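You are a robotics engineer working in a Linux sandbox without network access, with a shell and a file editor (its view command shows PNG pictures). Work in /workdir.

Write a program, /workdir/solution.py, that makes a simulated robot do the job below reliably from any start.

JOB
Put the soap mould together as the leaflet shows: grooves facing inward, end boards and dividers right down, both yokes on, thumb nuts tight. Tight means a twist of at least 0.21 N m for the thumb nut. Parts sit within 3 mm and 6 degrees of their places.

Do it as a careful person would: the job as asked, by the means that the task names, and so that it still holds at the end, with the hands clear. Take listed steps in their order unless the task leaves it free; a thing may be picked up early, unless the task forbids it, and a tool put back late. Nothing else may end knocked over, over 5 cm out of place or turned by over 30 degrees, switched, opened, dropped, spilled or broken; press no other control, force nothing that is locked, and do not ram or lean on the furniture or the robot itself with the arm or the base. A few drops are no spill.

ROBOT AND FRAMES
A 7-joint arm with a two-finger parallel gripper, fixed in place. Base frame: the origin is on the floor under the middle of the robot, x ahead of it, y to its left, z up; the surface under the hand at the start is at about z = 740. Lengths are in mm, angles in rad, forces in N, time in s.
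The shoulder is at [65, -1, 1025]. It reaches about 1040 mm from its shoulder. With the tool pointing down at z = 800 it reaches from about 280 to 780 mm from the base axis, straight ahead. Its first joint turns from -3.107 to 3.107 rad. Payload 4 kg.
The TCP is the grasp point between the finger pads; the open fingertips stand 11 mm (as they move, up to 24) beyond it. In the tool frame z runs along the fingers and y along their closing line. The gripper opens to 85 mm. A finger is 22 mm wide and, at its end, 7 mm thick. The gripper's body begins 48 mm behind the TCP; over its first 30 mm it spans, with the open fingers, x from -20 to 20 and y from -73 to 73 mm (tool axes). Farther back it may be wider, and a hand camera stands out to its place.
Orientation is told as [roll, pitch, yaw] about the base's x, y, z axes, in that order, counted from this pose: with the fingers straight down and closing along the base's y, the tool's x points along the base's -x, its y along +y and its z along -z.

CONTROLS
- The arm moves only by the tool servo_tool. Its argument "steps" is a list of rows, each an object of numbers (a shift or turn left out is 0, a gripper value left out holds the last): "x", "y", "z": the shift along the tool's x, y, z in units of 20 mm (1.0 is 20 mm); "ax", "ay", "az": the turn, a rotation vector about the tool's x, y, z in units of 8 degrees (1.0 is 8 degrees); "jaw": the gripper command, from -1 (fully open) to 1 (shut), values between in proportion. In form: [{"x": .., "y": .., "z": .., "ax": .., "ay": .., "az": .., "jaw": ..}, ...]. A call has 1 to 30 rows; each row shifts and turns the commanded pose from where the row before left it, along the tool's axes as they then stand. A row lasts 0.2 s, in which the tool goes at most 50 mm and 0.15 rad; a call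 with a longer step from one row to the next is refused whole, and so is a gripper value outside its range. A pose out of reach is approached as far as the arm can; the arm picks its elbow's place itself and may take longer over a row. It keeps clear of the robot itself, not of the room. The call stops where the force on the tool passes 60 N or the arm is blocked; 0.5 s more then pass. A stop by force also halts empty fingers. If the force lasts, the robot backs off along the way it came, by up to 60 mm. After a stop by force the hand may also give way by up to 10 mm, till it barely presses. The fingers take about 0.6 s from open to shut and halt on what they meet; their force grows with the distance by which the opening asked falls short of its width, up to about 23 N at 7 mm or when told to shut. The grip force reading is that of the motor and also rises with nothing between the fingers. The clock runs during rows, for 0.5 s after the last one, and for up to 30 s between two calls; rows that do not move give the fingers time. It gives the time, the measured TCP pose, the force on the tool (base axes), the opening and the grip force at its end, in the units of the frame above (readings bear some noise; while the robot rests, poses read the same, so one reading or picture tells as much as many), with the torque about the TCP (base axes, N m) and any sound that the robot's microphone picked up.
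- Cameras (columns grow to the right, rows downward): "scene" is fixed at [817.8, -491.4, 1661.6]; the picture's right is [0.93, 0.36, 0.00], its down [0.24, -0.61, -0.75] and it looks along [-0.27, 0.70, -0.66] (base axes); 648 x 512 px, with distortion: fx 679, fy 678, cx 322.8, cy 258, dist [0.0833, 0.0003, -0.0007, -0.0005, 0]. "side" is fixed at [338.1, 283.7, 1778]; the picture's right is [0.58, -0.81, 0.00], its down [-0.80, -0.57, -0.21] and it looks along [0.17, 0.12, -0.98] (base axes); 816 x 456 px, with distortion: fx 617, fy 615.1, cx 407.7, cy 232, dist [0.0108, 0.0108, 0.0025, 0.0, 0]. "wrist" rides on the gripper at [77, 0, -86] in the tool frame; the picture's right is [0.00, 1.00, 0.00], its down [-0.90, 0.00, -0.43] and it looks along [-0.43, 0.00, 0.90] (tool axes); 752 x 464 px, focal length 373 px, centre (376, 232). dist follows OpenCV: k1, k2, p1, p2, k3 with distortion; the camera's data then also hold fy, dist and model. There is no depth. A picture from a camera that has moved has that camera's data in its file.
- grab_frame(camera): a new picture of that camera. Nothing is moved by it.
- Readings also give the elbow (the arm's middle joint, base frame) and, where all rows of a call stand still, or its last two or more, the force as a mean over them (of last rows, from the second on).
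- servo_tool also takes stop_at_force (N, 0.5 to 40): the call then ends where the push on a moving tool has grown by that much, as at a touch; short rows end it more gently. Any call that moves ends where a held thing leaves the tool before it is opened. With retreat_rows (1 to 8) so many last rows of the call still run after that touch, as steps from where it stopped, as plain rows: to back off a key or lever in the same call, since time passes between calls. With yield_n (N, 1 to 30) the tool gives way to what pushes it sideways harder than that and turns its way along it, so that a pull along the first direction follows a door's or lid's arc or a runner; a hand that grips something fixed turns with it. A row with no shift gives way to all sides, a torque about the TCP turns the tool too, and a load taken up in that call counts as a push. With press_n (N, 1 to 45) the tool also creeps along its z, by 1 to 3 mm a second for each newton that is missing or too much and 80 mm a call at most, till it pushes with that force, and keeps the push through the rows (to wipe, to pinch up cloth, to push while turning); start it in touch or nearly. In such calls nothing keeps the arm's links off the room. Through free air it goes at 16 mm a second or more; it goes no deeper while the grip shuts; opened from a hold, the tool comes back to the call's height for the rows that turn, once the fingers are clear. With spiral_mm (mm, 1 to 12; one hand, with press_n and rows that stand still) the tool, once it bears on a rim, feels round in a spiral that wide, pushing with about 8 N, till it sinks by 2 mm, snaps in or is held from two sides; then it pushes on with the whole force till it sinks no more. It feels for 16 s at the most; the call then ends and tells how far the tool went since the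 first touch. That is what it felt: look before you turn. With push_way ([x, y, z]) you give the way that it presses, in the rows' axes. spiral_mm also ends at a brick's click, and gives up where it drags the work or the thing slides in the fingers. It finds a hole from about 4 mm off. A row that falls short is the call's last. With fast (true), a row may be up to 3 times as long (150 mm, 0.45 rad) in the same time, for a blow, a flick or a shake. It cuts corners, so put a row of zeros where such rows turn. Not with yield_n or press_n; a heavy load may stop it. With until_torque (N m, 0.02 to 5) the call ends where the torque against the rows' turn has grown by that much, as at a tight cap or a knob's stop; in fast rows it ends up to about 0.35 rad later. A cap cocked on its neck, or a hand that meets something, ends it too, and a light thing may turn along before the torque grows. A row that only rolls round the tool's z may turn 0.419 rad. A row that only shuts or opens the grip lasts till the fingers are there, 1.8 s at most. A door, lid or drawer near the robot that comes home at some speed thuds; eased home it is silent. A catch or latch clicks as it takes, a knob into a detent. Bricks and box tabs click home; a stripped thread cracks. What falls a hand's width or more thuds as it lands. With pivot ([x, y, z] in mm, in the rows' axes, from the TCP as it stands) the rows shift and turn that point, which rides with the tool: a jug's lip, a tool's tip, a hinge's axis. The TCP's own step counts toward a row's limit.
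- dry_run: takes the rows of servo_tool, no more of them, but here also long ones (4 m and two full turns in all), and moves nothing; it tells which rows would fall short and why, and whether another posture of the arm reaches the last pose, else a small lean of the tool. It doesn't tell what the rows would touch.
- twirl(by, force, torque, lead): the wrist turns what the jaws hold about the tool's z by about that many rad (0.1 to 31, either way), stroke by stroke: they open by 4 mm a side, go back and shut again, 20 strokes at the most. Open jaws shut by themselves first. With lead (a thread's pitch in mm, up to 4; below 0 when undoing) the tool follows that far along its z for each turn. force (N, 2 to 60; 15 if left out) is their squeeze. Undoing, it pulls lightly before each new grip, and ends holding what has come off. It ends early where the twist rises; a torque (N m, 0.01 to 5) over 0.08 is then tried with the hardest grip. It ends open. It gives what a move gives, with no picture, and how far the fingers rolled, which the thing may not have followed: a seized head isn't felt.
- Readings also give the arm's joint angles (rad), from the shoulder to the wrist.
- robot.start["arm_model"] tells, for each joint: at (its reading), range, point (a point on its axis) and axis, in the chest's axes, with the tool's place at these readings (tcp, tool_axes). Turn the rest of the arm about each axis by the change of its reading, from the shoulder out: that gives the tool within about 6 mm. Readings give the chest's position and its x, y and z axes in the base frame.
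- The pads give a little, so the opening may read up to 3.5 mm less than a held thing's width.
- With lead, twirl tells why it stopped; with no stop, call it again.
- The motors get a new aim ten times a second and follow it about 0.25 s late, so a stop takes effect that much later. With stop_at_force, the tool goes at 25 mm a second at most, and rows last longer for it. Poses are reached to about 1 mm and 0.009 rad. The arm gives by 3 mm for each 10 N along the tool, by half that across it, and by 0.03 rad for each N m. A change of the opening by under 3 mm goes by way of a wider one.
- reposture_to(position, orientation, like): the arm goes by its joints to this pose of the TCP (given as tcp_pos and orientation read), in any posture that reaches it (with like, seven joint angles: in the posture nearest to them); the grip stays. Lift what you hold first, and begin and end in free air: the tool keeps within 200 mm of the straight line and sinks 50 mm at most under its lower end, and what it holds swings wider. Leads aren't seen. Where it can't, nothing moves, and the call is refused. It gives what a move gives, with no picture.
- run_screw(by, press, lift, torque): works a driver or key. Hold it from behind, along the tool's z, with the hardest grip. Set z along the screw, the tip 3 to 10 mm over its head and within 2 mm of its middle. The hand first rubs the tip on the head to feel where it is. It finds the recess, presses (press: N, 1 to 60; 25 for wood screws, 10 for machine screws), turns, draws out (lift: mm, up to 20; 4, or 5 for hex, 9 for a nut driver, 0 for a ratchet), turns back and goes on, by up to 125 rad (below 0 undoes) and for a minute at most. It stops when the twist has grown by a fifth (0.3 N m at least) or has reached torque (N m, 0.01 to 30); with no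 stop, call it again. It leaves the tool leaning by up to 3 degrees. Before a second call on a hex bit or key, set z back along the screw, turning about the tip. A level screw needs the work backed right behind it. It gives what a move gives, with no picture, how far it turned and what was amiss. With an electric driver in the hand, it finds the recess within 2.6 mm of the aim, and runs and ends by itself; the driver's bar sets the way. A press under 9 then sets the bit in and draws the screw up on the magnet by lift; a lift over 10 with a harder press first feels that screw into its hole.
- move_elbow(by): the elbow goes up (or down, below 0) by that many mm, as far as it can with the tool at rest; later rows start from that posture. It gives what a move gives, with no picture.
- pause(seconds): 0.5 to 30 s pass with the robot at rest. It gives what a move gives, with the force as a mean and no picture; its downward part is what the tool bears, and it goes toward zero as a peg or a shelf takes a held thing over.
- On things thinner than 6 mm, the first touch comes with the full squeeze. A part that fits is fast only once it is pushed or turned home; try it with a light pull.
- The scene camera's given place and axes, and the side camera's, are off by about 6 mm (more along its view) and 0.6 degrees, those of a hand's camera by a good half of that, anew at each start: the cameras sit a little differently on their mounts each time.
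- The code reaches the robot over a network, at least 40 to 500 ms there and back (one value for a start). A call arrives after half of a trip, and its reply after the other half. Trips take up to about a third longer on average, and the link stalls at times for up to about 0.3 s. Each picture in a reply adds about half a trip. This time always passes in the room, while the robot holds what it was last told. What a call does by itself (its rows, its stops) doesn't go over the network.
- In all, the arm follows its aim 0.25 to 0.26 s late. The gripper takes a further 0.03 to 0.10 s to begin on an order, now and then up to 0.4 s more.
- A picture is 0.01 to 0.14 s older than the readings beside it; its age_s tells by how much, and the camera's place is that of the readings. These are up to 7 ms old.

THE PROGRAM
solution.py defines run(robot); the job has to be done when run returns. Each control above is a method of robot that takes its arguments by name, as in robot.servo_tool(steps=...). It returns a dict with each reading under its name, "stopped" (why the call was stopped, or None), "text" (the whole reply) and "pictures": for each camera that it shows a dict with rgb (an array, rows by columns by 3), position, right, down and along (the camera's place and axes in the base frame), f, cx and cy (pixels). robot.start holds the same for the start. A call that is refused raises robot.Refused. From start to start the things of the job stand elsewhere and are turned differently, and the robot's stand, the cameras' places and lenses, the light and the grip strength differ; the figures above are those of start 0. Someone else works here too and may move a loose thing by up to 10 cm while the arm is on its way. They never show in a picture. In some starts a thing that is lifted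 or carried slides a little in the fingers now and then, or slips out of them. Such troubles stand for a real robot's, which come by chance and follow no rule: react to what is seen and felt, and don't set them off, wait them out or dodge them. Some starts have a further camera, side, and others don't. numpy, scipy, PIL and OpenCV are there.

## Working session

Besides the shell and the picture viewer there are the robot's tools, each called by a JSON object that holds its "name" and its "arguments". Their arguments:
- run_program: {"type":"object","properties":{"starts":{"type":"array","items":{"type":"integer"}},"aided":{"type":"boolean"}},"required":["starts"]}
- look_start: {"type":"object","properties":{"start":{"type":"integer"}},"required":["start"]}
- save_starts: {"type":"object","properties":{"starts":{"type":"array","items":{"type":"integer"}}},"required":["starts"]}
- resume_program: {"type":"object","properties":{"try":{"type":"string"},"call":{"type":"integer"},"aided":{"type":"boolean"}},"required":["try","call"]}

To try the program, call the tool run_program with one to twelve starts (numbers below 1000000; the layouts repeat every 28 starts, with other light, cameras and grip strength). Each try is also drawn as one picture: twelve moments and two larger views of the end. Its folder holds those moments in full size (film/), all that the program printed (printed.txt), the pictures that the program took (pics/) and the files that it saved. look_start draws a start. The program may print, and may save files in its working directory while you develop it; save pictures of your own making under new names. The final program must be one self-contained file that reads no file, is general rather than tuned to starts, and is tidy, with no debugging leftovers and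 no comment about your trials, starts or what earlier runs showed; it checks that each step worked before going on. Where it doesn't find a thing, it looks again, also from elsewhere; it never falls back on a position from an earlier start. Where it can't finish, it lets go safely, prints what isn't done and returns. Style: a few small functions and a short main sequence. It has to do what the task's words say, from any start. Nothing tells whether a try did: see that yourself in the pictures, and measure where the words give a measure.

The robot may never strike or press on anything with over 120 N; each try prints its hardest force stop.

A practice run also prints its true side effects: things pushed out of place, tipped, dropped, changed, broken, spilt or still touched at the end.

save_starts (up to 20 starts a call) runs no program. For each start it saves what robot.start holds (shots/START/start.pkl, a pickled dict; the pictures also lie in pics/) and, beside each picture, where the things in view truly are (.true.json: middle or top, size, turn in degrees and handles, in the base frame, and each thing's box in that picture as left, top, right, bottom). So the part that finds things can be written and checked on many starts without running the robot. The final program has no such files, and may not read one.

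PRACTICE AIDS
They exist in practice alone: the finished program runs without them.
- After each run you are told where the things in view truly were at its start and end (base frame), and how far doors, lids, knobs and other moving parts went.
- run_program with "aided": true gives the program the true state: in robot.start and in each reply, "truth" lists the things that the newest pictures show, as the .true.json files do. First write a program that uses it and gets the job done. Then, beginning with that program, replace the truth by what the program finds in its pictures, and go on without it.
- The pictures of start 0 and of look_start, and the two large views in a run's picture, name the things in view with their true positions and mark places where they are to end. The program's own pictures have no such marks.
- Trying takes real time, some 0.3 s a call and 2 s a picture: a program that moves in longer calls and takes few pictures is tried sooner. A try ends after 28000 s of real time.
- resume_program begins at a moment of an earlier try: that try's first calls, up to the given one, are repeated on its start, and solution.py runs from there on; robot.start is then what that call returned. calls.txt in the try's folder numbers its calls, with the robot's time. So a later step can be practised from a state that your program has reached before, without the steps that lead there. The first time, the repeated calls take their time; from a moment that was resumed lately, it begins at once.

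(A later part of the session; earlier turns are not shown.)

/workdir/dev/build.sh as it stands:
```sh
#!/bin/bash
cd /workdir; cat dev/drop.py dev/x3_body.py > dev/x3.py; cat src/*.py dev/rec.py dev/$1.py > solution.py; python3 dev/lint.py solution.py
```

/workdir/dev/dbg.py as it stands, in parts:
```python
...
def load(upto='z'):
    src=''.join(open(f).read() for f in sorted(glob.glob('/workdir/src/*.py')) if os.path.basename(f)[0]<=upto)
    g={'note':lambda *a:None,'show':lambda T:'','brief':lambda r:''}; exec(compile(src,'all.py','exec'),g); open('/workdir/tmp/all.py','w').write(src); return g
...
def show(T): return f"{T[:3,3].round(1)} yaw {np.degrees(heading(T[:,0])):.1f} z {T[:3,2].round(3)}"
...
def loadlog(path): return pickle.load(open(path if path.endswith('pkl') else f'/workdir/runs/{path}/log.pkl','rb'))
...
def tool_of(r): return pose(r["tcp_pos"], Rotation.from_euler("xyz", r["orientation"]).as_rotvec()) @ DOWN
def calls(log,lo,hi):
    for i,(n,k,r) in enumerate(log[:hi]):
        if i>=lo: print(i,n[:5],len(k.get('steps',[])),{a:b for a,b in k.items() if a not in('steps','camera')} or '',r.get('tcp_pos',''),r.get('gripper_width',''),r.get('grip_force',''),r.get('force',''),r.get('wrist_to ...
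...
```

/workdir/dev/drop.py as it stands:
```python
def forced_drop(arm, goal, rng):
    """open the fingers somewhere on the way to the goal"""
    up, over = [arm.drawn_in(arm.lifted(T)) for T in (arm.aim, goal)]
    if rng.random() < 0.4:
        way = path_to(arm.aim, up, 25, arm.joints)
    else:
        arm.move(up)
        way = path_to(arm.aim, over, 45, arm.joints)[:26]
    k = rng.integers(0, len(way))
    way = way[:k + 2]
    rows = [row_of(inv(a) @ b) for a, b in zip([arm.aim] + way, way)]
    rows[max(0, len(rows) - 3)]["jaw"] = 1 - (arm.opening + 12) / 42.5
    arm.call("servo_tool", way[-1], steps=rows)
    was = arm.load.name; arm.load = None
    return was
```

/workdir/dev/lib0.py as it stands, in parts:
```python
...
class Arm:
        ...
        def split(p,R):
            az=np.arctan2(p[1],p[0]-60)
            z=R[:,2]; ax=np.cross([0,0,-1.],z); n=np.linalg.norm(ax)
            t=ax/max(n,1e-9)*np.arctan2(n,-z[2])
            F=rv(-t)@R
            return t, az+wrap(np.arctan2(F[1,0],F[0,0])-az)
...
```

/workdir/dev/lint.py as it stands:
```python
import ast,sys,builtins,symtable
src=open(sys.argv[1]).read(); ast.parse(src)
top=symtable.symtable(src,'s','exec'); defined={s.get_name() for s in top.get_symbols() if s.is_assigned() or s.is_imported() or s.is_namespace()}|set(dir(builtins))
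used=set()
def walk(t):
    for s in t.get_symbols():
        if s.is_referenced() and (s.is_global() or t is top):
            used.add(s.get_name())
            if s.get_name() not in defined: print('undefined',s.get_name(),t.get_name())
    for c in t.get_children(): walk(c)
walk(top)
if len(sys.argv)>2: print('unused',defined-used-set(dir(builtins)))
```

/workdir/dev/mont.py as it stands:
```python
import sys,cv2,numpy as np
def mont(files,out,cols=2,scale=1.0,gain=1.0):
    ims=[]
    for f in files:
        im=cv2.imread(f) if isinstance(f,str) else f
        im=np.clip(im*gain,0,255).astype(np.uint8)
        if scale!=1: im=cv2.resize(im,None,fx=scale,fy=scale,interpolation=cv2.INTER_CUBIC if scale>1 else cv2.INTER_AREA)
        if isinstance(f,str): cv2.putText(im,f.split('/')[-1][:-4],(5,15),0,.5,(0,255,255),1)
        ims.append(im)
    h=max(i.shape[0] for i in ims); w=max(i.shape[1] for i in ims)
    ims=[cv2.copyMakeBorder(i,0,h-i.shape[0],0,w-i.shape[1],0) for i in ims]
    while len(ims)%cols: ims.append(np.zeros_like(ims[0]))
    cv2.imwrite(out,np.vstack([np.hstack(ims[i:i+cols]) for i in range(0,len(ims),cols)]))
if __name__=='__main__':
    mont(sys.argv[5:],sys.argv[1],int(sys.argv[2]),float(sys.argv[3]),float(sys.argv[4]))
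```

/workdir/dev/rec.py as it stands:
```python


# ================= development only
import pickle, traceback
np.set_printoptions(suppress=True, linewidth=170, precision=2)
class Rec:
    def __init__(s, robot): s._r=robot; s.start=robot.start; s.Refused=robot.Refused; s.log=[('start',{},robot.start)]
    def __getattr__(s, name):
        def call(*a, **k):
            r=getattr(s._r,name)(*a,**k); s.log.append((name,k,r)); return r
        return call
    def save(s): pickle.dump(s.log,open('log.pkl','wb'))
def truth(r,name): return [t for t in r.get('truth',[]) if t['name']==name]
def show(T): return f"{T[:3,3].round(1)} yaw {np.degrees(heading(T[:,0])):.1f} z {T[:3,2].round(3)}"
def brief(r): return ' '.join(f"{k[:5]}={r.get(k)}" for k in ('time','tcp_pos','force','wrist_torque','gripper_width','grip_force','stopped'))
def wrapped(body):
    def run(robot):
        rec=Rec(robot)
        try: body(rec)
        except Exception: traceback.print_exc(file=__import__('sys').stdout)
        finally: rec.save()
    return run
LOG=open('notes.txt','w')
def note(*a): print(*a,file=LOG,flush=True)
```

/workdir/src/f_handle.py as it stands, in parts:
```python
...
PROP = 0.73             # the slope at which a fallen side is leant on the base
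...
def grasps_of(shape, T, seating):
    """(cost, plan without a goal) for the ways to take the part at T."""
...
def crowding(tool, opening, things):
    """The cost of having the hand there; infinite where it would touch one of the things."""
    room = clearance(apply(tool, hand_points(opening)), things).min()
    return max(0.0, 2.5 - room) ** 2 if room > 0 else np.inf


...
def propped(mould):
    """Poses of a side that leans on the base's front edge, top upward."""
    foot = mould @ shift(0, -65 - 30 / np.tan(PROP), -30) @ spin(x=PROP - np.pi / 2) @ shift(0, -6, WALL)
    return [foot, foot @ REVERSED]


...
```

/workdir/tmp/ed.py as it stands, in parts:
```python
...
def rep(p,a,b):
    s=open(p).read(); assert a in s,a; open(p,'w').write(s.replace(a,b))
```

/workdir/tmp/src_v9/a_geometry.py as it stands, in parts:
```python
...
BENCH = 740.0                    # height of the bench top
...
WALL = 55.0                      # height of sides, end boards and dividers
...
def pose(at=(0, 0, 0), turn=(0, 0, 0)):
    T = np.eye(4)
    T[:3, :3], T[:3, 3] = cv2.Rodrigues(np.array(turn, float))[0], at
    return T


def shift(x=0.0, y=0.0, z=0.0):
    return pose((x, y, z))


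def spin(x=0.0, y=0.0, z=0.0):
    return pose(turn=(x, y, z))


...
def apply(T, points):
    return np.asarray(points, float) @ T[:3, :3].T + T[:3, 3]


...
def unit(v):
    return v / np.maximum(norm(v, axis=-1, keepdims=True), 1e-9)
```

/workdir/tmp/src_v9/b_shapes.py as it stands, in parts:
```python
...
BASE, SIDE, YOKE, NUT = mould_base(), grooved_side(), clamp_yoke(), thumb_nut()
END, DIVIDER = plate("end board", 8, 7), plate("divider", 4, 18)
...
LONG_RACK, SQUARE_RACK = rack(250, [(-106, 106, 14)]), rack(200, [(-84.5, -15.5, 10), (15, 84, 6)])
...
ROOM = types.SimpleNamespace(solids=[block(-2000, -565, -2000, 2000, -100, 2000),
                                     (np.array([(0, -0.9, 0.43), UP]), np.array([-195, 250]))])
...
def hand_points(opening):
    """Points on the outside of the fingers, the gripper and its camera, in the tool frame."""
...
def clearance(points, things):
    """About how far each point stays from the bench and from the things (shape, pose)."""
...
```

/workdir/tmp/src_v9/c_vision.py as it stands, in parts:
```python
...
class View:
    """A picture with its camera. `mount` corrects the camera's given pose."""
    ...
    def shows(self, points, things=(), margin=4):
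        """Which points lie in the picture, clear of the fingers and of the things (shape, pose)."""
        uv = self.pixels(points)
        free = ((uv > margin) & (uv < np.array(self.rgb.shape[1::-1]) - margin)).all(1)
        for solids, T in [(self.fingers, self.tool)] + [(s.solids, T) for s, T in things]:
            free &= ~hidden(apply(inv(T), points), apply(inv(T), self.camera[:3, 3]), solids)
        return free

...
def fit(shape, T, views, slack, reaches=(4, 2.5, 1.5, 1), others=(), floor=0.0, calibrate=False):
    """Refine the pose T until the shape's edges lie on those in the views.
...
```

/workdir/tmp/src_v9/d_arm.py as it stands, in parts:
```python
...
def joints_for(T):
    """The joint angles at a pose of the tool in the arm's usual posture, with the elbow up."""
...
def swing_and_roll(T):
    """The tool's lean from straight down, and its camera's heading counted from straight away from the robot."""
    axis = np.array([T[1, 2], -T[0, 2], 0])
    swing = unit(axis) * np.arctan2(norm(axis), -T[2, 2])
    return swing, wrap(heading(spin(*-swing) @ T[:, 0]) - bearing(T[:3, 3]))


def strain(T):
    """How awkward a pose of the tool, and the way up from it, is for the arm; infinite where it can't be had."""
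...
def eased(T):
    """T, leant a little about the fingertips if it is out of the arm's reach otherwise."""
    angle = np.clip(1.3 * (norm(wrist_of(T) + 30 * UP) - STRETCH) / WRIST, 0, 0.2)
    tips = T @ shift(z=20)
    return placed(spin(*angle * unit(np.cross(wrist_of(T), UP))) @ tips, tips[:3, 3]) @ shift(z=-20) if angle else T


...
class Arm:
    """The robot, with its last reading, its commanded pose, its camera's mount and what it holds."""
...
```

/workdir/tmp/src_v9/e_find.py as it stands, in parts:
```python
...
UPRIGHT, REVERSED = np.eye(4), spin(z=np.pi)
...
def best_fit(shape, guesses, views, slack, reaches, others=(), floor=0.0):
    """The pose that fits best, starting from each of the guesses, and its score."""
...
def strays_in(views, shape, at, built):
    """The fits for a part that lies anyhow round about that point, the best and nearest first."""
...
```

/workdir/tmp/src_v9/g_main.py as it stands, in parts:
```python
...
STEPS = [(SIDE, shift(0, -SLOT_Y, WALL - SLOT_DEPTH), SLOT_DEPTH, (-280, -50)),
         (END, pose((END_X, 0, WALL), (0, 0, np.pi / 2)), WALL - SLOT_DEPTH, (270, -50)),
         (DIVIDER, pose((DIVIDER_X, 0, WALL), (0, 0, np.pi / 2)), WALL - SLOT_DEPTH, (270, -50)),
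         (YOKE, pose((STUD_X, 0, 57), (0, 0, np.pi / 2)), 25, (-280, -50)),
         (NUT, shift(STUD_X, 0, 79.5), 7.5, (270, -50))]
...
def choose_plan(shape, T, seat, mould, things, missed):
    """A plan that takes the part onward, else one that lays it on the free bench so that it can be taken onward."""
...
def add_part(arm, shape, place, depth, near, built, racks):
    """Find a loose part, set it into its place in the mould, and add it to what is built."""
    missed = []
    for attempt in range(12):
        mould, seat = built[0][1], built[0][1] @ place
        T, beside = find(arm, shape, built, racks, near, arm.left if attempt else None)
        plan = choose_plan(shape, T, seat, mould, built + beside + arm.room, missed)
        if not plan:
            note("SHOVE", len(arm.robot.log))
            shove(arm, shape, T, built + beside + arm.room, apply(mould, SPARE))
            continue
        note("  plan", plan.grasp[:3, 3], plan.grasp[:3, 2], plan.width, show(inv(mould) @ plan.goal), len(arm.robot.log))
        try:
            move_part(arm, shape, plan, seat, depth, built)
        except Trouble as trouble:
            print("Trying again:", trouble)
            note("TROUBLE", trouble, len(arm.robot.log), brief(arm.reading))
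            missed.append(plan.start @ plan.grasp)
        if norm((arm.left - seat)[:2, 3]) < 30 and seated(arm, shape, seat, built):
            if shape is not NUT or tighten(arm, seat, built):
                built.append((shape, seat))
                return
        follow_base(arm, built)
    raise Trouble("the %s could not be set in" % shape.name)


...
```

```bash
cd /workdir; cat > tmp/q1.py <<'E'
import sys,json; sys.path.insert(0,'dev')
from dbg import *
run=sys.argv[1]
files=sorted(f for f in glob.glob(f'runs/{run}/pics/*_wrist.png') if not f.split('/')[-1].startswith('000'))
L=[l.split() for l in open(f'runs/{run}/calls.txt')]
G=[int(l[0]) for l in L if l[3]=='grab_frame']
print(len(files),len(G))
def pic(f):
    d=json.load(open(f[:-3]+'json')); d['rgb']=cv2.imread(f)[...,::-1]; return d
F=dict(zip(G,files))
B=pose((411,-428,770),(0,0,np.radians(-135)))
views=[View(pic(F[g]),np.eye(4),85) for g in G[:4]]
B,sc=fit(BASE,B,views,[10,10,1,1e-4,1e-4,.05],(12,8,5,3,2,1,1),calibrate=True); M=inv(views[0].given)@views[0].camera
print(show(B),sc)
built=[(BASE,B),(SIDE,B@REVERSED@STEPS[0][1])]
things=built+[(ROOM,B),(LONG_RACK,pose((638,-237,752),(0,0,np.radians(-137))))]
missed=[]; out=[]
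for c in (72,98,133,165,190,225,250,276,300,335,369):
    gs=[g for g in G if g<c][-3:]
    vs=[View(pic(F[g]),M,85) for g in gs]
    v=vs[1]; s=v.camera[:3,:3]@unit(np.array([0,-.1,1])); at=v.camera[:3,3]+s*(770-v.camera[2,3])/s[2]
    fits=strays_in(vs,SIDE,at,built); T,sc=fits[0]
    p=choose_plan(SIDE,T,B@STEPS[0][1],B,things,missed)
    print(c,show(inv(B)@T),'y',(inv(B)@T)[:3,1],round(sc,2),'\n    ->',p and (p.grasp[:3,3],p.grasp[:3,2],p.width,show(inv(B)@p.goal)),flush=True)
    out.append(T)
    if c in (72,165,225,250,276): missed.append(p.start@p.grasp)
pickle.dump((B,M,things,out),open('tmp/q1.pkl','wb')) if 0 else pickle.dump((B,M,out),open('tmp/q1.pkl','wb'))
E
timeout 560 python3 tmp/q1.py 044_start215
```

```text
101 101
[ 410.8 -427.5  769.9] yaw -135.1 z [ 0. -0.  1.] 0.8958760811854357
72 [-295.6   19.4  -12.8] yaw 178.3 z [-0.03 -1.   -0.01] y [ 0.    0.01 -1.  ] 0.84 
    -> (array([  0. , -21.7, -27.5]), array([-0.,  1., -0.]), 55.0, '[  -6.3 -133.2  -23.9] yaw 13.2 z [-0.23  0.97 -0.01]')
98 [-64.9 -55.2   8.2] yaw -158.2 z [-0.38  0.9   0.2 ] y [ 0.   -0.21  0.98] 0.8 
    -> (array([ -0.92,  22.7 , -27.5 ]), array([ 0.1, -1. , -0. ]), 55.0, '[ -10.3 -184.9   -5.1] yaw -23.3 z [-0.37 -0.91  0.2 ]')
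133 [ -10.  -181.7  -24.4] yaw -23.2 z [-0.4  -0.92  0.  ] y [0. 0. 1.] 0.87 
    -> (array([ -0. ,  21.7, -27.5]), array([ 0., -1., -0.]), 55.0, '[ -10.1 -134.4  -23.4] yaw -158.4 z [-0.37  0.93  0.  ]')
165 [  -9.8 -134.4  -24.6] yaw -158.7 z [-0.36  0.93 -0.  ] y [-0.  0.  1.] 0.82 
    -> (array([ -0. ,  21.7, -27.5]), array([ 0., -1., -0.]), 55.0, '[ -11.1 -185.2  -23.8] yaw -23.8 z [-0.4  -0.92 -0.  ]')
190 [  -0.  -160.6  -24.2] yaw -160.8 z [-0.33  0.94  0.  ] y [ 0. -0.  1.] 0.8 
    -> (array([ -0. ,  21.7, -27.5]), array([ 0., -1., -0.]), 55.0, '[ -12.  -184.7  -23.6] yaw -25.9 z [-0.44 -0.9   0.  ]')
225 [ -12.4 -185.6  -24.3] yaw -25.6 z [-0.43 -0.9   0.  ] y [0. 0. 1.] 0.86 
    -> (array([ -0. ,  21.7, -27.5]), array([ 0., -1., -0.]), 55.0, '[  -9.1 -134.   -23.5] yaw -160.8 z [-0.33  0.94  0.  ]')
250 [ -14.2 -188.8  -24.5] yaw -25.4 z [-0.43 -0.9  -0.  ] y [ 0. -0.  1.] 0.85 
    -> (array([  0. ,  21.7, -27.5]), array([-0., -1., -0.]), 55.0, '[   9.2 -185.9  -23.6] yaw 19.5 z [ 0.33 -0.94 -0.  ]')
276 [  -3.3 -164.   -24.6] yaw -28.5 z [-0.48 -0.88 -0.01] y [-0.   -0.01  1.  ] 0.83 
    -> (array([ -0. ,  21.7, -27.5]), array([ 0., -1., -0.]), 55.0, '[  -7.7 -133.6  -23.6] yaw -163.7 z [-0.28  0.96 -0.01]')
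300 [   6.5 -159.6  -24.3] yaw -23.2 z [-0.39 -0.92 -0.  ] y [ 0. -0.  1.] 0.87 
    -> (array([  0.92,  22.7 , -27.5 ]), array([-0.1, -1. , -0. ]), 55.0, '[ -10.2 -134.4  -23.8] yaw -158.3 z [-0.37  0.93 -0.  ]')
335 [ -10.4 -133.8  -24.7] yaw -158.3 z [-0.37  0.93 -0.  ] y [0. 0. 1.] 0.8 
    -> (array([  0. ,  21.7, -27.5]), array([-0., -1., -0.]), 55.0, '[  11.  -134.8  -23.8] yaw 156.5 z [ 0.4   0.92 -0.  ]')
369 [  10.5 -136.   -24.5] yaw 156.5 z [ 0.4   0.92 -0.  ] y [0. 0. 1.] 0.84 
    -> (array([  3.92,  24.39, -27.5 ]), array([-0.39, -0.92, -0.  ]), 55.0, '[  10.  -185.6  -23.8] yaw 21.4 z [ 0.36 -0.93 -0.  ]')
```

```bash
cd /workdir; cat > tmp/q2.py <<'E'
import sys,json; sys.path.insert(0,'dev')
from dbg import *
B,M,out=pickle.load(open('tmp/q1.pkl','rb'))
built=[(BASE,B),(SIDE,B@REVERSED@STEPS[0][1])]
things=built+[(ROOM,B),(LONG_RACK,pose((638,-237,752),(0,0,np.radians(-137))))]
for T in (out[0],out[2],out[3]):
    print(show(inv(B)@T))
    opts=sorted(grasps_of(SIDE,T,False),key=lambda o:o[0])
    rows=[]
    for c,p in opts:
        if p.play<12: continue
        c0=crowding(eased(p.start@p.grasp),p.width+p.play,things)
        for i,g in enumerate(propped(B)):
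            tool=g@p.grasp
            if c0<np.inf and -tool[2,2]>np.cos(1.05):
                rows.append((p.grasp[:3,3].round(1),p.grasp[:3,2],p.grasp[:3,0],i,round(c,1),round(strain(tool),1),round(clearance(apply(tool,hand_points(58)),things).min(),1),joints_for(tool)[3:],joints_for(shift(z=120)@tool)[3:],round(swing_and_roll(tool)[1],2)))
    for r in rows[:14]: print('  ',*r)
    print(len(rows),sum(r[5]<np.inf for r in rows),sum(r[6]>0 for r in rows))
E
python3 tmp/q2.py
```

```text
[-295.6   19.4  -12.8] yaw 178.3 z [-0.03 -1.   -0.01]
   [  0.  -21.7 -27.5] [-0.  1. -0.] [ 1.  0. -0.] 0 0.2 inf -0.0 [ 2.5   0.18 -0.88 -1.53] [ 2.43  0.39 -0.37 -1.78] -1.45
   [  0.9 -22.7 -27.5] [-0.1  1.  -0. ] [ 1.   0.1 -0. ] 0 0.3 inf -0.0 [ 2.47  0.43 -0.84 -1.61] [ 2.41  0.85 -0.43 -2.12] -1.41
   [ -0.9 -22.7 -27.5] [ 0.1  1.  -0. ] [ 1.  -0.1 -0. ] 0 0.3 inf -0.0 [ 2.51 -0.05 -0.9  -1.47] [ 2.45 -0.12 -0.37 -1.4 ] -1.49
   [  1.9 -23.5 -27.5] [-0.2   0.98 -0.  ] [ 0.98  0.2  -0.  ] 0 0.4 inf -0.0 [ 2.42  0.68 -0.81 -1.72] [ 2.37  1.18 -0.52 -2.34] -1.37
   [ -1.9 -23.5 -27.5] [ 0.2   0.98 -0.  ] [ 0.98 -0.2  -0.  ] 0 0.4 inf -0.0 [ 2.5  -0.29 -0.91 -1.42] [ 2.44 -0.57 -0.43 -1.08] -1.54
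   [ -0.  -21.7 -27.5] [ 0.  1. -0.] [-1.  0.  0.] 0 0.6 inf -0.0 [ 2.5   0.18 -0.88  1.61] [ 2.43  0.39 -0.37  1.36] 1.69
   [ -0.9 -22.7 -27.5] [ 0.1  1.  -0. ] [-1.   0.1  0. ] 0 0.6 inf -0.0 [ 2.51 -0.05 -0.9   1.67] [ 2.45 -0.12 -0.37  1.74] 1.65
   [  0.9 -22.7 -27.5] [-0.1  1.  -0. ] [-1.  -0.1  0. ] 0 0.6 inf -0.0 [ 2.47  0.43 -0.84  1.53] [ 2.41  0.85 -0.43  1.03] 1.73
   [  2.9 -24.1 -27.5] [-0.3   0.96 -0.  ] [ 0.96  0.3  -0.  ] 0 0.6 inf -0.1 [ 2.36  0.93 -0.8  -1.85] [ 2.32  1.42 -0.62 -2.48] -1.33
   [ -2.9 -24.1 -27.5] [ 0.3   0.96 -0.  ] [ 0.96 -0.3  -0.  ] 0 0.7 inf -0.1 [ 2.48 -0.52 -0.91 -1.36] [ 2.43 -0.91 -0.52 -0.87] -1.58
   [ -1.9 -23.5 -27.5] [ 0.2   0.98 -0.  ] [-0.98  0.2   0.  ] 0 0.8 inf -0.0 [ 2.5  -0.29 -0.91  1.72] [ 2.44 -0.57 -0.43  2.07] 1.61
   [  1.9 -23.5 -27.5] [-0.2   0.98 -0.  ] [-0.98 -0.2   0.  ] 0 0.8 inf -0.0 [ 2.42  0.68 -0.81  1.42] [ 2.37  1.18 -0.52  0.8 ] 1.77
   [ -3.9 -24.4 -27.5] [ 0.39  0.92 -0.  ] [ 0.92 -0.39 -0.  ] 0 1.0 inf -0.1 [ 2.43 -0.75 -0.91 -1.29] [ 2.4  -1.15 -0.63 -0.74] -1.62
   [ -2.9 -24.1 -27.5] [ 0.3   0.96 -0.  ] [-0.96  0.3   0.  ] 0 1.0 inf -0.1 [ 2.48 -0.52 -0.91  1.78] [ 2.43 -0.91 -0.52  2.28] 1.57
147 37 0
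[ -10.  -181.7  -24.4] yaw -23.2 z [-0.4  -0.92  0.  ]
   [ -0.   21.7 -27.5] [ 0. -1. -0.] [-1. -0. -0.] 1 0.3 inf -0.0 [ 2.5   0.18 -0.88 -1.53] [ 2.43  0.39 -0.37 -1.78] -1.45
   [ -0.9  22.7 -27.5] [ 0.1 -1.  -0. ] [-1.  -0.1 -0. ] 1 0.3 inf -0.0 [ 2.47  0.43 -0.84 -1.61] [ 2.41  0.85 -0.43 -2.12] -1.41
   [  0.9  22.7 -27.5] [-0.1 -1.  -0. ] [-1.   0.1 -0. ] 1 0.3 inf -0.0 [ 2.51 -0.05 -0.9  -1.47] [ 2.45 -0.12 -0.37 -1.4 ] -1.49
   [ -1.9  23.5 -27.5] [ 0.2  -0.98 -0.  ] [-0.98 -0.2  -0.  ] 1 0.4 inf -0.0 [ 2.42  0.68 -0.81 -1.72] [ 2.37  1.18 -0.52 -2.34] -1.37
   [  1.9  23.5 -27.5] [-0.2  -0.98 -0.  ] [-0.98  0.2  -0.  ] 1 0.5 inf -0.0 [ 2.5  -0.29 -0.91 -1.42] [ 2.44 -0.57 -0.43 -1.08] -1.54
   [  0.   21.7 -27.5] [-0. -1. -0.] [ 1. -0.  0.] 1 0.5 inf -0.0 [ 2.5   0.18 -0.88  1.61] [ 2.43  0.39 -0.37  1.36] 1.69
   [ -0.9  22.7 -27.5] [ 0.1 -1.  -0. ] [1.  0.1 0. ] 1 0.6 inf -0.0 [ 2.47  0.43 -0.84  1.53] [ 2.41  0.85 -0.43  1.03] 1.73
   [  0.9  22.7 -27.5] [-0.1 -1.  -0. ] [ 1.  -0.1  0. ] 1 0.6 inf -0.0 [ 2.51 -0.05 -0.9   1.67] [ 2.45 -0.12 -0.37  1.74] 1.65
   [ -2.9  24.1 -27.5] [ 0.3  -0.96  0.  ] [-0.96 -0.3  -0.  ] 1 0.7 inf -0.1 [ 2.36  0.93 -0.8  -1.85] [ 2.32  1.42 -0.62 -2.48] -1.33
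   [ -1.9  23.5 -27.5] [ 0.2  -0.98 -0.  ] [0.98 0.2  0.  ] 1 0.7 inf -0.0 [ 2.42  0.68 -0.81  1.42] [ 2.37  1.18 -0.52  0.8 ] 1.77
   [  1.9  23.5 -27.5] [-0.2  -0.98 -0.  ] [ 0.98 -0.2   0.  ] 1 0.7 inf -0.0 [ 2.5  -0.29 -0.91  1.72] [ 2.44 -0.57 -0.43  2.07] 1.61
   [  2.9  24.1 -27.5] [-0.3  -0.96 -0.  ] [-0.96  0.3  -0.  ] 1 0.7 inf -0.1 [ 2.48 -0.52 -0.91 -1.36] [ 2.43 -0.91 -0.52 -0.87] -1.58
   [ -2.9  24.1 -27.5] [ 0.3  -0.96 -0.  ] [0.96 0.3  0.  ] 1 1.0 inf -0.1 [ 2.36  0.93 -0.8   1.29] [ 2.32  1.42 -0.62  0.66] 1.81
   [  2.9  24.1 -27.5] [-0.3  -0.96 -0.  ] [ 0.96 -0.3   0.  ] 1 1.0 inf -0.1 [ 2.48 -0.52 -0.91  1.78] [ 2.43 -0.91 -0.52  2.28] 1.57
166 47 0
[  -9.8 -134.4  -24.6] yaw -158.7 z [-0.36  0.93 -0.  ]
   [ -0.   21.7 -27.5] [ 0. -1. -0.] [-1. -0. -0.] 1 0.2 inf -0.0 [ 2.5   0.18 -0.88 -1.53] [ 2.43  0.39 -0.37 -1.78] -1.45
   [  0.9  22.7 -27.5] [-0.1 -1.  -0. ] [-1.   0.1 -0. ] 1 0.2 inf -0.0 [ 2.51 -0.05 -0.9  -1.47] [ 2.45 -0.12 -0.37 -1.4 ] -1.49
   [ -0.9  22.7 -27.5] [ 0.1 -1.  -0. ] [-1.  -0.1 -0. ] 1 0.2 inf -0.0 [ 2.47  0.43 -0.84 -1.61] [ 2.41  0.85 -0.43 -2.12] -1.41
   [  1.9  23.5 -27.5] [-0.2  -0.98 -0.  ] [-0.98  0.2  -0.  ] 1 0.4 inf -0.0 [ 2.5  -0.29 -0.91 -1.42] [ 2.44 -0.57 -0.43 -1.08] -1.54
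   [ -1.9  23.5 -27.5] [ 0.2  -0.98 -0.  ] [-0.98 -0.2  -0.  ] 1 0.4 inf -0.0 [ 2.42  0.68 -0.81 -1.72] [ 2.37  1.18 -0.52 -2.34] -1.37
   [  2.9  24.1 -27.5] [-0.3  -0.96 -0.  ] [-0.96  0.3  -0.  ] 1 0.6 inf -0.1 [ 2.48 -0.52 -0.91 -1.36] [ 2.43 -0.91 -0.52 -0.87] -1.58
   [ -2.9  24.1 -27.5] [ 0.3  -0.96  0.  ] [-0.96 -0.3  -0.  ] 1 0.6 inf -0.1 [ 2.36  0.93 -0.8  -1.85] [ 2.32  1.42 -0.62 -2.48] -1.33
   [  0.   21.7 -27.5] [-0. -1. -0.] [ 1. -0.  0.] 1 0.6 inf -0.0 [ 2.5   0.18 -0.88  1.61] [ 2.43  0.39 -0.37  1.36] 1.69
   [  0.9  22.7 -27.5] [-0.1 -1.  -0. ] [ 1.  -0.1  0. ] 1 0.7 inf -0.0 [ 2.51 -0.05 -0.9   1.67] [ 2.45 -0.12 -0.37  1.74] 1.65
   [ -0.9  22.7 -27.5] [ 0.1 -1.  -0. ] [1.  0.1 0. ] 1 0.7 inf -0.0 [ 2.47  0.43 -0.84  1.53] [ 2.41  0.85 -0.43  1.03] 1.73
   [  1.9  23.5 -27.5] [-0.2  -0.98 -0.  ] [ 0.98 -0.2   0.  ] 1 0.8 inf -0.0 [ 2.5  -0.29 -0.91  1.72] [ 2.44 -0.57 -0.43  2.07] 1.61
   [ -1.9  23.5 -27.5] [ 0.2  -0.98 -0.  ] [0.98 0.2  0.  ] 1 0.9 inf -0.0 [ 2.42  0.68 -0.81  1.42] [ 2.37  1.18 -0.52  0.8 ] 1.77
   [  3.9  24.4 -27.5] [-0.39 -0.92 -0.  ] [-0.92  0.39 -0.  ] 1 1.0 inf -0.1 [ 2.43 -0.75 -0.91 -1.29] [ 2.4  -1.15 -0.63 -0.74] -1.62
   [ -3.9  24.4 -27.5] [ 0.39 -0.92  0.  ] [-0.92 -0.39 -0.  ] 1 1.0 5.1 -0.1 [ 2.29  1.17 -0.81 -2.  ] [ 2.26 -1.55  0.73  0.57] -1.29
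164 49 0
```

```bash
cd /workdir; cat > tmp/e30.py <<'E'
import sys; sys.path.insert(0,'tmp')
from ed import *
rep('src/f_handle.py','''    foot = mould @ shift(0, -65 - 30 / np.tan(PROP), -30) @ spin(x=PROP - np.pi / 2) @ shift(0, -6, WALL)
    return [foot, foot @ REVERSED]''','''    foot = mould @ shift(0, -65 - 30 / np.tan(PROP), BENCH + 1 - mould[2, 3])    # with room for the lower finger
    return [foot @ spin(x=PROP - np.pi / 2) @ shift(0, -6, WALL) @ turn for turn in (UPRIGHT, REVERSED)]''')
rep('src/g_main.py','for attempt in range(12):','for attempt in range(16):')
E
python3 tmp/e30.py; cat tmp/p9.py | head -50
cat > tmp/q3.py <<'E'
import sys,json; sys.path.insert(0,'dev')
from dbg import *
run=sys.argv[1]
files=sorted(f for f in glob.glob(f'runs/{run}/pics/*_wrist.png') if not f.split('/')[-1].startswith('000'))
L=[l.split() for l in open(f'runs/{run}/calls.txt')]
G=[int(l[0]) for l in L if l[3]=='grab_frame']
def pic(f):
    d=json.load(open(f[:-3]+'json')); d['rgb']=cv2.imread(f)[...,::-1]; return d
F=dict(zip(G,files))
B=pose((446,-463,770),(0,0,np.radians(-135)))
views=[View(pic(F[g]),np.eye(4),85) for g in G[:4]]
B,sc=fit(BASE,B,views,[10,10,1,1e-4,1e-4,.05],(12,8,5,3,2,1,1),calibrate=True); M=inv(views[0].given)@views[0].camera
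R0=pose((269,-661,752),(0,0,np.radians(-135)))
for g in G:
    v=View(pic(F[g]),M,85)
    if v.shows(apply(R0,SQUARE_RACK.points)).mean()>0.6:
        T,s=best_fit(SQUARE_RACK,[shift(k*3,-k*3.5)@R0 for k in range(3)],[v],[4,4,.01,1e-4,1e-4,.03],(6,4,2,1))
        print(g,F[g][-13:-10],T[:2,3].round(1),round(s,2),'tool',v.tool[:3,3].round(0))
E
python3 tmp/q3.py 044_start213
```

```text
import sys; sys.path.insert(0,'tmp')
from p4 import *
Bs=bases(); rng=np.random.default_rng(int(sys.argv[1]))
ATT={SIDE:[spin(x=np.pi/2),spin(x=-np.pi/2)],END:[spin(x=np.pi/2)],DIVIDER:[spin(x=np.pi/2)],YOKE:[np.eye(4),spin(x=np.pi),spin(x=np.pi/2)],NUT:[np.eye(4),spin(x=np.pi),spin(x=np.pi/2)]}
HOME={SIDE:(-292,40),END:(214,40),DIVIDER:(314,40),YOKE:(-300,-60),NUT:(200,-80)}
def dense(shape):
    lo,hi=shape.points.min(0),shape.points.max(0)
    g=np.stack(np.meshgrid(*[np.linspace(a,b,max(2,int((b-a)/4))) for a,b in zip(lo,hi)]),-1).reshape(-1,3)
    return np.vstack([shape.points,g[clearance(g+[0,0,2000],[(shape,shift(z=2000))])<0.1]])
for j,shape in enumerate(ATT):
    bad=[]; n=int(sys.argv[2]); P=dense(shape); t0=time.time()
    for k in range(n):
        s,B=Bs[rng.integers(len(Bs))]
        things=[(BASE,B),(ROOM,B),(LONG_RACK,B@shift(-300,14,-18)),(SQUARE_RACK,B@shift(264,14,-18))]
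        things+=[(st[0],B@t@st[1]) for st in STEPS[:j] for t in (UPRIGHT,REVERSED)]
        if j<3: things.append((shape,B@shift({0:-300,1:214,2:314}[j],14,29)))
        while True:
            u=max(0,rng.uniform(-0.6,1)); x,y=np.array(HOME[shape])*(1-u)+rng.normal(0,35,2)
            T=B@pose((x,y,0),(0,0,rng.uniform(0,6.3) if j else rng.normal(0,0.3)))@ATT[shape][rng.integers(len(ATT[shape]))]@shift(*-shape.middle)
            ok=False
            for h in (BENCH,RACK,770,817,825):
                T=shift(z=h+0.1-apply(T,P)[:,2].min())@T
                Q=apply(T,P); c=clearance(Q,things)
                if c.min()>0:
                    sup=Q[(Q[:,2]<h+0.5)&(c<0.5)]
                    ok=len(sup)>2 and cv2.pointPolygonTest(cv2.convexHull(np.float32(sup[:,:2])),tuple(map(float,apply(T,shape.middle)[:2])),False)>0
                    break
            if ok: break
        O=[o for turn in shape.alike[:max(1,len(shape.alike)//2)] for o in grasps_of(shape,T@turn,False)]
        if not any(crowding(eased(p.start@p.grasp),p.width+p.play,things)<np.inf for c,p in sorted(O,key=lambda o:o[0])):
            bad.append((round(x),round(y),round(h),len(O),round(np.degrees(heading((inv(B)@T)[:,0]))),round(T[2,2])))
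    print(shape.name,len(bad),'of',n,bad,round(time.time()-t0),flush=True)
2 003 [ 270.1 -661.8] 0.74 tool [ 429. -425.  994.]
9 013 [ 269.9 -662. ] 0.7 tool [ 452. -461.  909.]
79 104 [ 268.8 -660.2] 0.53 tool [ 197. -596.  995.]
81 107 [ 269.4 -660.8] 0.46 tool [ 345. -644.  866.]
83 109 [ 269.1 -661.4] 0.54 tool [ 332. -652.  865.]
87 114 [ 269.6 -661.1] 0.57 tool [ 352. -654.  862.]
112 143 [ 268.6 -659.9] 0.62 tool [ 197. -597.  995.]
116 148 [ 269.1 -661.2] 0.62 tool [ 295. -620.  866.]
119 151 [ 269.8 -661. ] 0.56 tool [ 304. -624.  863.]
142 177 [ 270.  -661.8] 0.71 tool [ 388. -506.  919.]
144 180 [ 268.9 -660.2] 0.63 tool [ 198. -596.  995.]
146 182 [ 269.6 -660.8] 0.65 tool [ 275. -692.  869.]
148 184 [ 269.3 -660.6] 0.61 tool [ 250. -700.  868.]
152 189 [ 269.4 -660.9] 0.69 tool [ 287. -717.  849.]
177 216 [ 270.7 -662.3] 0.68 tool [ 198. -596.  994.]
179 219 [ 271.2 -662.3] 0.71 tool [ 243. -680.  866.]
181 221 [ 271.2 -662.6] 0.65 tool [ 228. -684.  866.]
184 224 [ 271.2 -662.3] 0.65 tool [ 252. -694.  850.]
208 250 [ 276.  -668.5] 0.86 tool [ 419. -475.  918.]
273 320 [ 275.5 -667.9] 0.75 tool [ 371. -522.  922.]
275 322 [ 274.5 -667. ] 0.72 tool [ 197. -597.  995.]
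277 324 [ 275.7 -666.2] 0.75 tool [ 118. -617.  865.]
325 377 [ 274.4 -667.1] 0.72 tool [ 197. -597.  993.]
364 418 [ 275.5 -667.7] 0.75 tool [ 370. -523.  943.]
368 422 [ 275.6 -668.1] 0.76 tool [ 370. -522.  936.]
384 441 [ 275.9 -667.9] 0.76 tool [ 371. -523.  935.]
```

```bash
cd /workdir; sed -n 176,210p runs/044_start213/calls.txt | tr '\n' '|'; ls runs/044_start213/pics | grep png | awk -F_ '$1>=214 && $1<=252' | tr '\n' ' '; python3 - <<'E'
import cv2,glob,numpy as np
fs=[f for f in sorted(glob.glob('/workdir/runs/044_start213/pics/*_wrist.png')) if 219<=int(f.split('/')[-1][:3])<=250]
ims=[cv2.resize(cv2.imread(f),None,fx=.66,fy=.66) for f in fs][:6]
while len(ims)<6: ims.append(ims[0]*0)
cv2.imwrite('/workdir/tmp/m213.png',np.vstack([np.hstack(ims[:3]),np.hstack(ims[3:])]))
E
```

```text
176 406.9 s servo_tool|177 407.3 s grab_frame|178 412.6 s servo_tool|179 413.0 s grab_frame|180 417.6 s servo_tool|181 418.0 s grab_frame|182 425.1 s servo_tool|183 426.5 s servo_tool|184 427.0 s grab_frame|185 428.9 s servo_tool|186 431.3 s servo_tool|187 432.6 s servo_tool|188 434.0 s servo_tool|189 437.5 s servo_tool|190 438.8 s servo_tool|191 441.2 s servo_tool|192 443.7 s servo_tool|193 448.6 s servo_tool|194 450.0 s servo_tool|195 451.4 s servo_tool|196 451.9 s grab_frame|197 454.6 s servo_tool|198 455.9 s servo_tool|199 457.3 s servo_tool|200 459.9 s servo_tool|201 464.0 s servo_tool|202 465.8 s servo_tool|203 468.4 s servo_tool|204 470.2 s servo_tool|205 473.7 s servo_tool|206 474.1 s grab_frame|207 478.3 s servo_tool|208 478.8 s grab_frame|209 482.6 s servo_tool|210 483.1 s grab_frame|214_wrist.png 216_wrist.png 219_wrist.png 221_wrist.png 224_wrist.png 237_wrist.png 248_wrist.png 250_wrist.png 252_wrist.png 
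```

View /workdir/tmp/m213.png

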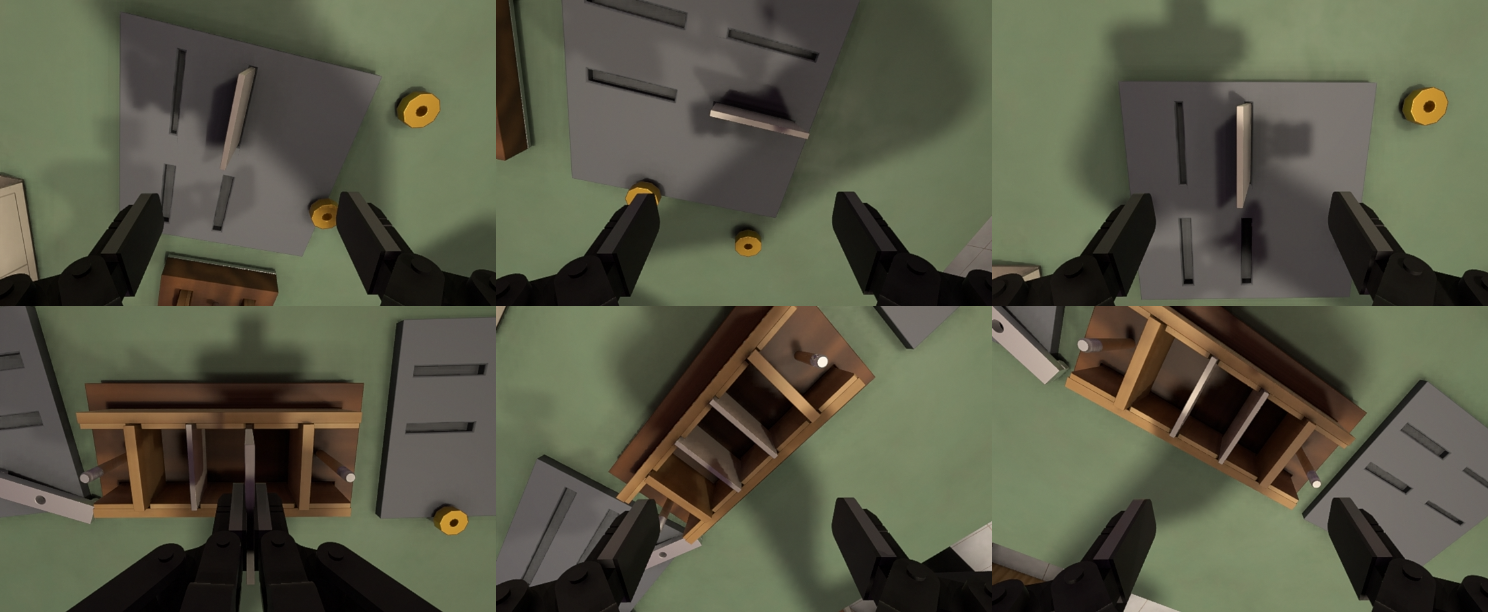

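```bash
cd /workdir; cat >> tmp/q3.py <<'E'
print(repr(B.round(5).tolist()),repr(M.round(6).tolist()),sep='\n',file=open('tmp/bm213.txt','w'))
E
python3 tmp/q3.py 044_start213 >/dev/null; cat > dev/x10.py <<E
def main(robot):
    arm = Arm(robot)
    B = np.array($(sed -n 1p tmp/bm213.txt)); arm.mount = np.array($(sed -n 2p tmp/bm213.txt))
    built = [(BASE, B)] + [(st[0], B @ t @ st[1]) for st in STEPS[:2] for t in (UPRIGHT, REVERSED)] + [(DIVIDER, B @ REVERSED @ STEPS[2][1])]
    arm.room = [(ROOM, B)]
    add_part(arm, *STEPS[2], built, {})
run = wrapped(main)
E
bash dev/build.sh x10 | grep -v ' top$'
```

```text
(no output)
```

{"name": "resume_program", "arguments": {"try": "044_start213", "call": 176, "aided": true}}

```text
start 213: the program ran to its end; ended at 478 s after 32 calls; force stops 0; side effects: none; picture: runs/045_start213/film.png
truly, at the start (base frame, mm): grooved side middle [666.0, -272.0, 771.0], turned -128.0 degrees; end board middle [305.0, -626.0, 771.0], turned -135.0 degrees; divider middle [234.0, -697.0, 771.0], turned -135.0 degrees; clamp yoke middle [679.0, -139.0, 755.0], turned -176.0 degrees; grooved side middle [710.0, -306.0, 771.0], turned 52.0 degrees; end board middle [344.0, -665.0, 771.0], turned -135.0 degrees; divider middle [273.0, -735.0, 771.0], turned -135.0 degrees; clamp yoke middle [548.0, -292.0, 757.0], turned 22.0 degrees; thumb nut middle [221.0, -571.0, 759.0], turned -150.0 degrees; thumb nut middle [112.0, -622.0, 747.0], turned -155.0 degrees; dividers board middle [269.0, -661.0, 746.0], turned -135.0 degrees
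truly, at the end (base frame, mm): grooved side middle [421.0, -437.0, 790.0], turned -135.0 degrees; end board middle [402.0, -509.0, 797.0], turned -45.0 degrees; divider middle [432.0, -479.0, 797.0], turned -45.0 degrees; clamp yoke middle [679.0, -138.0, 755.0], turned -176.0 degrees; grooved side middle [472.0, -489.0, 790.0], turned 45.0 degrees; end board middle [492.0, -418.0, 797.0], turned -45.0 degrees; divider middle [462.0, -449.0, 797.0], turned -45.0 degrees; clamp yoke middle [548.0, -292.0, 757.0], turned 22.0 degrees; thumb nut middle [224.0, -577.0, 759.0], turned -149.0 degrees; thumb nut middle [112.0, -622.0, 747.0], turned -155.0 degrees; mould base middle [446.0, -463.0, 791.0], turned -135.0 degrees; dividers board middle [275.0, -667.0, 746.0], turned -134.0 degrees; mould leaflet middle [678.0, -674.0, 873.0], turned -136.0 degrees; sides board middle [666.0, -272.0, 746.0], turned -128.0 degrees
```

```bash
cd /workdir; cat runs/045_start213/notes.txt | cut -c1-220; python3 - <<'E'
import sys; sys.path.insert(0,'dev')
from dbg import *
log=loadlog('045_start213')
for i,(n,k,r) in enumerate(log[:22]):
    if 'tcp_pos' in r and n!='grab_frame':
        print(i,len(k.get('steps',[])),r['tcp_pos'],tool_of(r)[:3,2],r['gripper_width'],r['force'],str(r['stopped'])[:30],[(t['name'][-5:],t['centre']) for t in r.get('truth',[]) if t['name'].startswith('divider') and t['centre'][0]<320])
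E
```

```text
spot divider [0.62, 0.34, 0.32, 0.2, 0.19]
examined divider [ 241.8 -704.   799.8] yaw 46.0 z [ 0.03 -0.01  1.  ] 0.6531643042421296
rack [('[ 270.7 -662.4  752. ] yaw -134.1 z [-0.  0.  1.]', np.float64(0.6714238233269594))]
  plan [ 3.29 -0.   -1.78] [-0.2   0.   -0.98] 4.0 [21.5  0.  55. ] yaw -90.0 z [0. 0. 1.] 6
  hover [ 241.9 -704.1  799.7] yaw 46.0 z [ 0.03 -0.01  1.  ] 0.8121855491627782
  gripped False time=438.7 tcp_p=[243.7, -701.4, 798.2] force=[-0.2, -0.1, 0.1] wrist=[-0.03, -0.02, 0.03] gripp=4.0 grip_=18.5 stopp=None
  hold [ 0.75 -0.02 -0.19] [-0.02 -0.05  0.44] 0.76
  lowered (0, 0) True [-0.54  0.19 -0.46] [-0.5, -0.4, 0.3]
  seated [1.53 0.12 0.58] [ 0.08 -0.48  0.33] 0.68
0 0 [198.2, -596.2, 994.4] [ 0.21 -0.21 -0.96] 85.3 [0.6, -0.5, -0.9] None [('vider', [239.0, -702.0, 771.0]), ('board', [271.0, -663.0, 746.0])]
2 17 [242.8, -680.5, 866.6] [ 0.  0. -1.] 85.3 [-0.2, -0.5, -0.9] None [('vider', [239.0, -702.0, 771.0]), ('board', [271.0, -663.0, 746.0])]
4 17 [227.4, -684.4, 866.8] [ 0. -0. -1.] 85.3 [0.3, 0.7, 0.6] None [('vider', [239.0, -702.0, 771.0]), ('board', [271.0, -663.0, 746.0])]
6 20 [253.6, -693.8, 869.1] [-0.17 -0.13 -0.98] 85.3 [0.0, -0.5, -0.9] None [('vider', [239.0, -702.0, 771.0]), ('board', [271.0, -663.0, 746.0])]
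7 2 [253.2, -694.0, 850.7] [-0.17 -0.13 -0.98] 85.3 [0.0, -0.7, 0.4] None [('vider', [239.0, -702.0, 771.0]), ('board', [271.0, -663.0, 746.0])]
9 1 [252.3, -693.6, 850.9] [-0.16 -0.13 -0.98] 16.5 [0.1, 0.2, 0.2] None [('vider', [239.0, -702.0, 771.0]), ('board', [271.0, -663.0, 746.0])]
10 7 [249.3, -698.0, 832.8] [-0.16 -0.13 -0.98] 16.5 [-0.4, 0.8, -0.6] None [('vider', [239.0, -702.0, 771.0]), ('board', [271.0, -663.0, 746.0])]
11 2 [250.3, -697.1, 832.7] [-0.16 -0.14 -0.98] 16.5 [-0.3, -0.4, -1.0] None [('vider', [239.0, -702.0, 771.0]), ('board', [271.0, -663.0, 746.0])]
12 2 [250.0, -697.2, 830.8] [-0.16 -0.14 -0.98] 16.5 [-0.2, 0.5, 0.1] None [('vider', [239.0, -702.0, 771.0]), ('board', [271.0, -663.0, 746.0])]
13 13 [243.8, -701.4, 797.9] [-0.16 -0.13 -0.98] 16.5 [-0.9, -0.7, 1.0] None [('vider', [239.0, -702.0, 771.0]), ('board', [271.0, -663.0, 746.0])]
14 1 [243.7, -701.4, 798.2] [-0.16 -0.13 -0.98] 4.0 [-0.2, -0.1, 0.1] None [('vider', [241.0, -704.0, 772.0]), ('board', [275.0, -667.0, 746.0])]
15 7 [244.8, -701.6, 817.8] [-0.16 -0.13 -0.98] 4.0 [-0.8, 0.6, -0.8] None [('vider', [242.0, -704.0, 791.0]), ('board', [275.0, -667.0, 746.0])]
16 8 [240.9, -686.8, 938.1] [-0.16 -0.13 -0.98] 4.0 [-0.6, -0.3, 0.0] None [('vider', [238.0, -689.0, 912.0]), ('board', [275.0, -667.0, 746.0])]
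17 19 [427.8, -474.4, 938.0] [ 0.14 -0.13 -0.98] 4.0 [-0.4, -0.1, 0.3] None [('board', [275.0, -667.0, 746.0])]
18 2 [429.2, -476.4, 901.4] [ 0.13 -0.14 -0.98] 4.0 [0.4, 0.1, 0.1] None [('board', [275.0, -667.0, 746.0])]
19 2 [429.2, -476.4, 901.4] [ 0.13 -0.14 -0.98] 4.0 [-1.1, -0.4, 0.6] None [('board', [275.0, -667.0, 746.0])]
21 7 [427.9, -475.5, 875.9] [ 0.14 -0.14 -0.98] 4.0 [0.2, 0.6, -0.6] None [('board', [275.0, -667.0, 746.0])]
```

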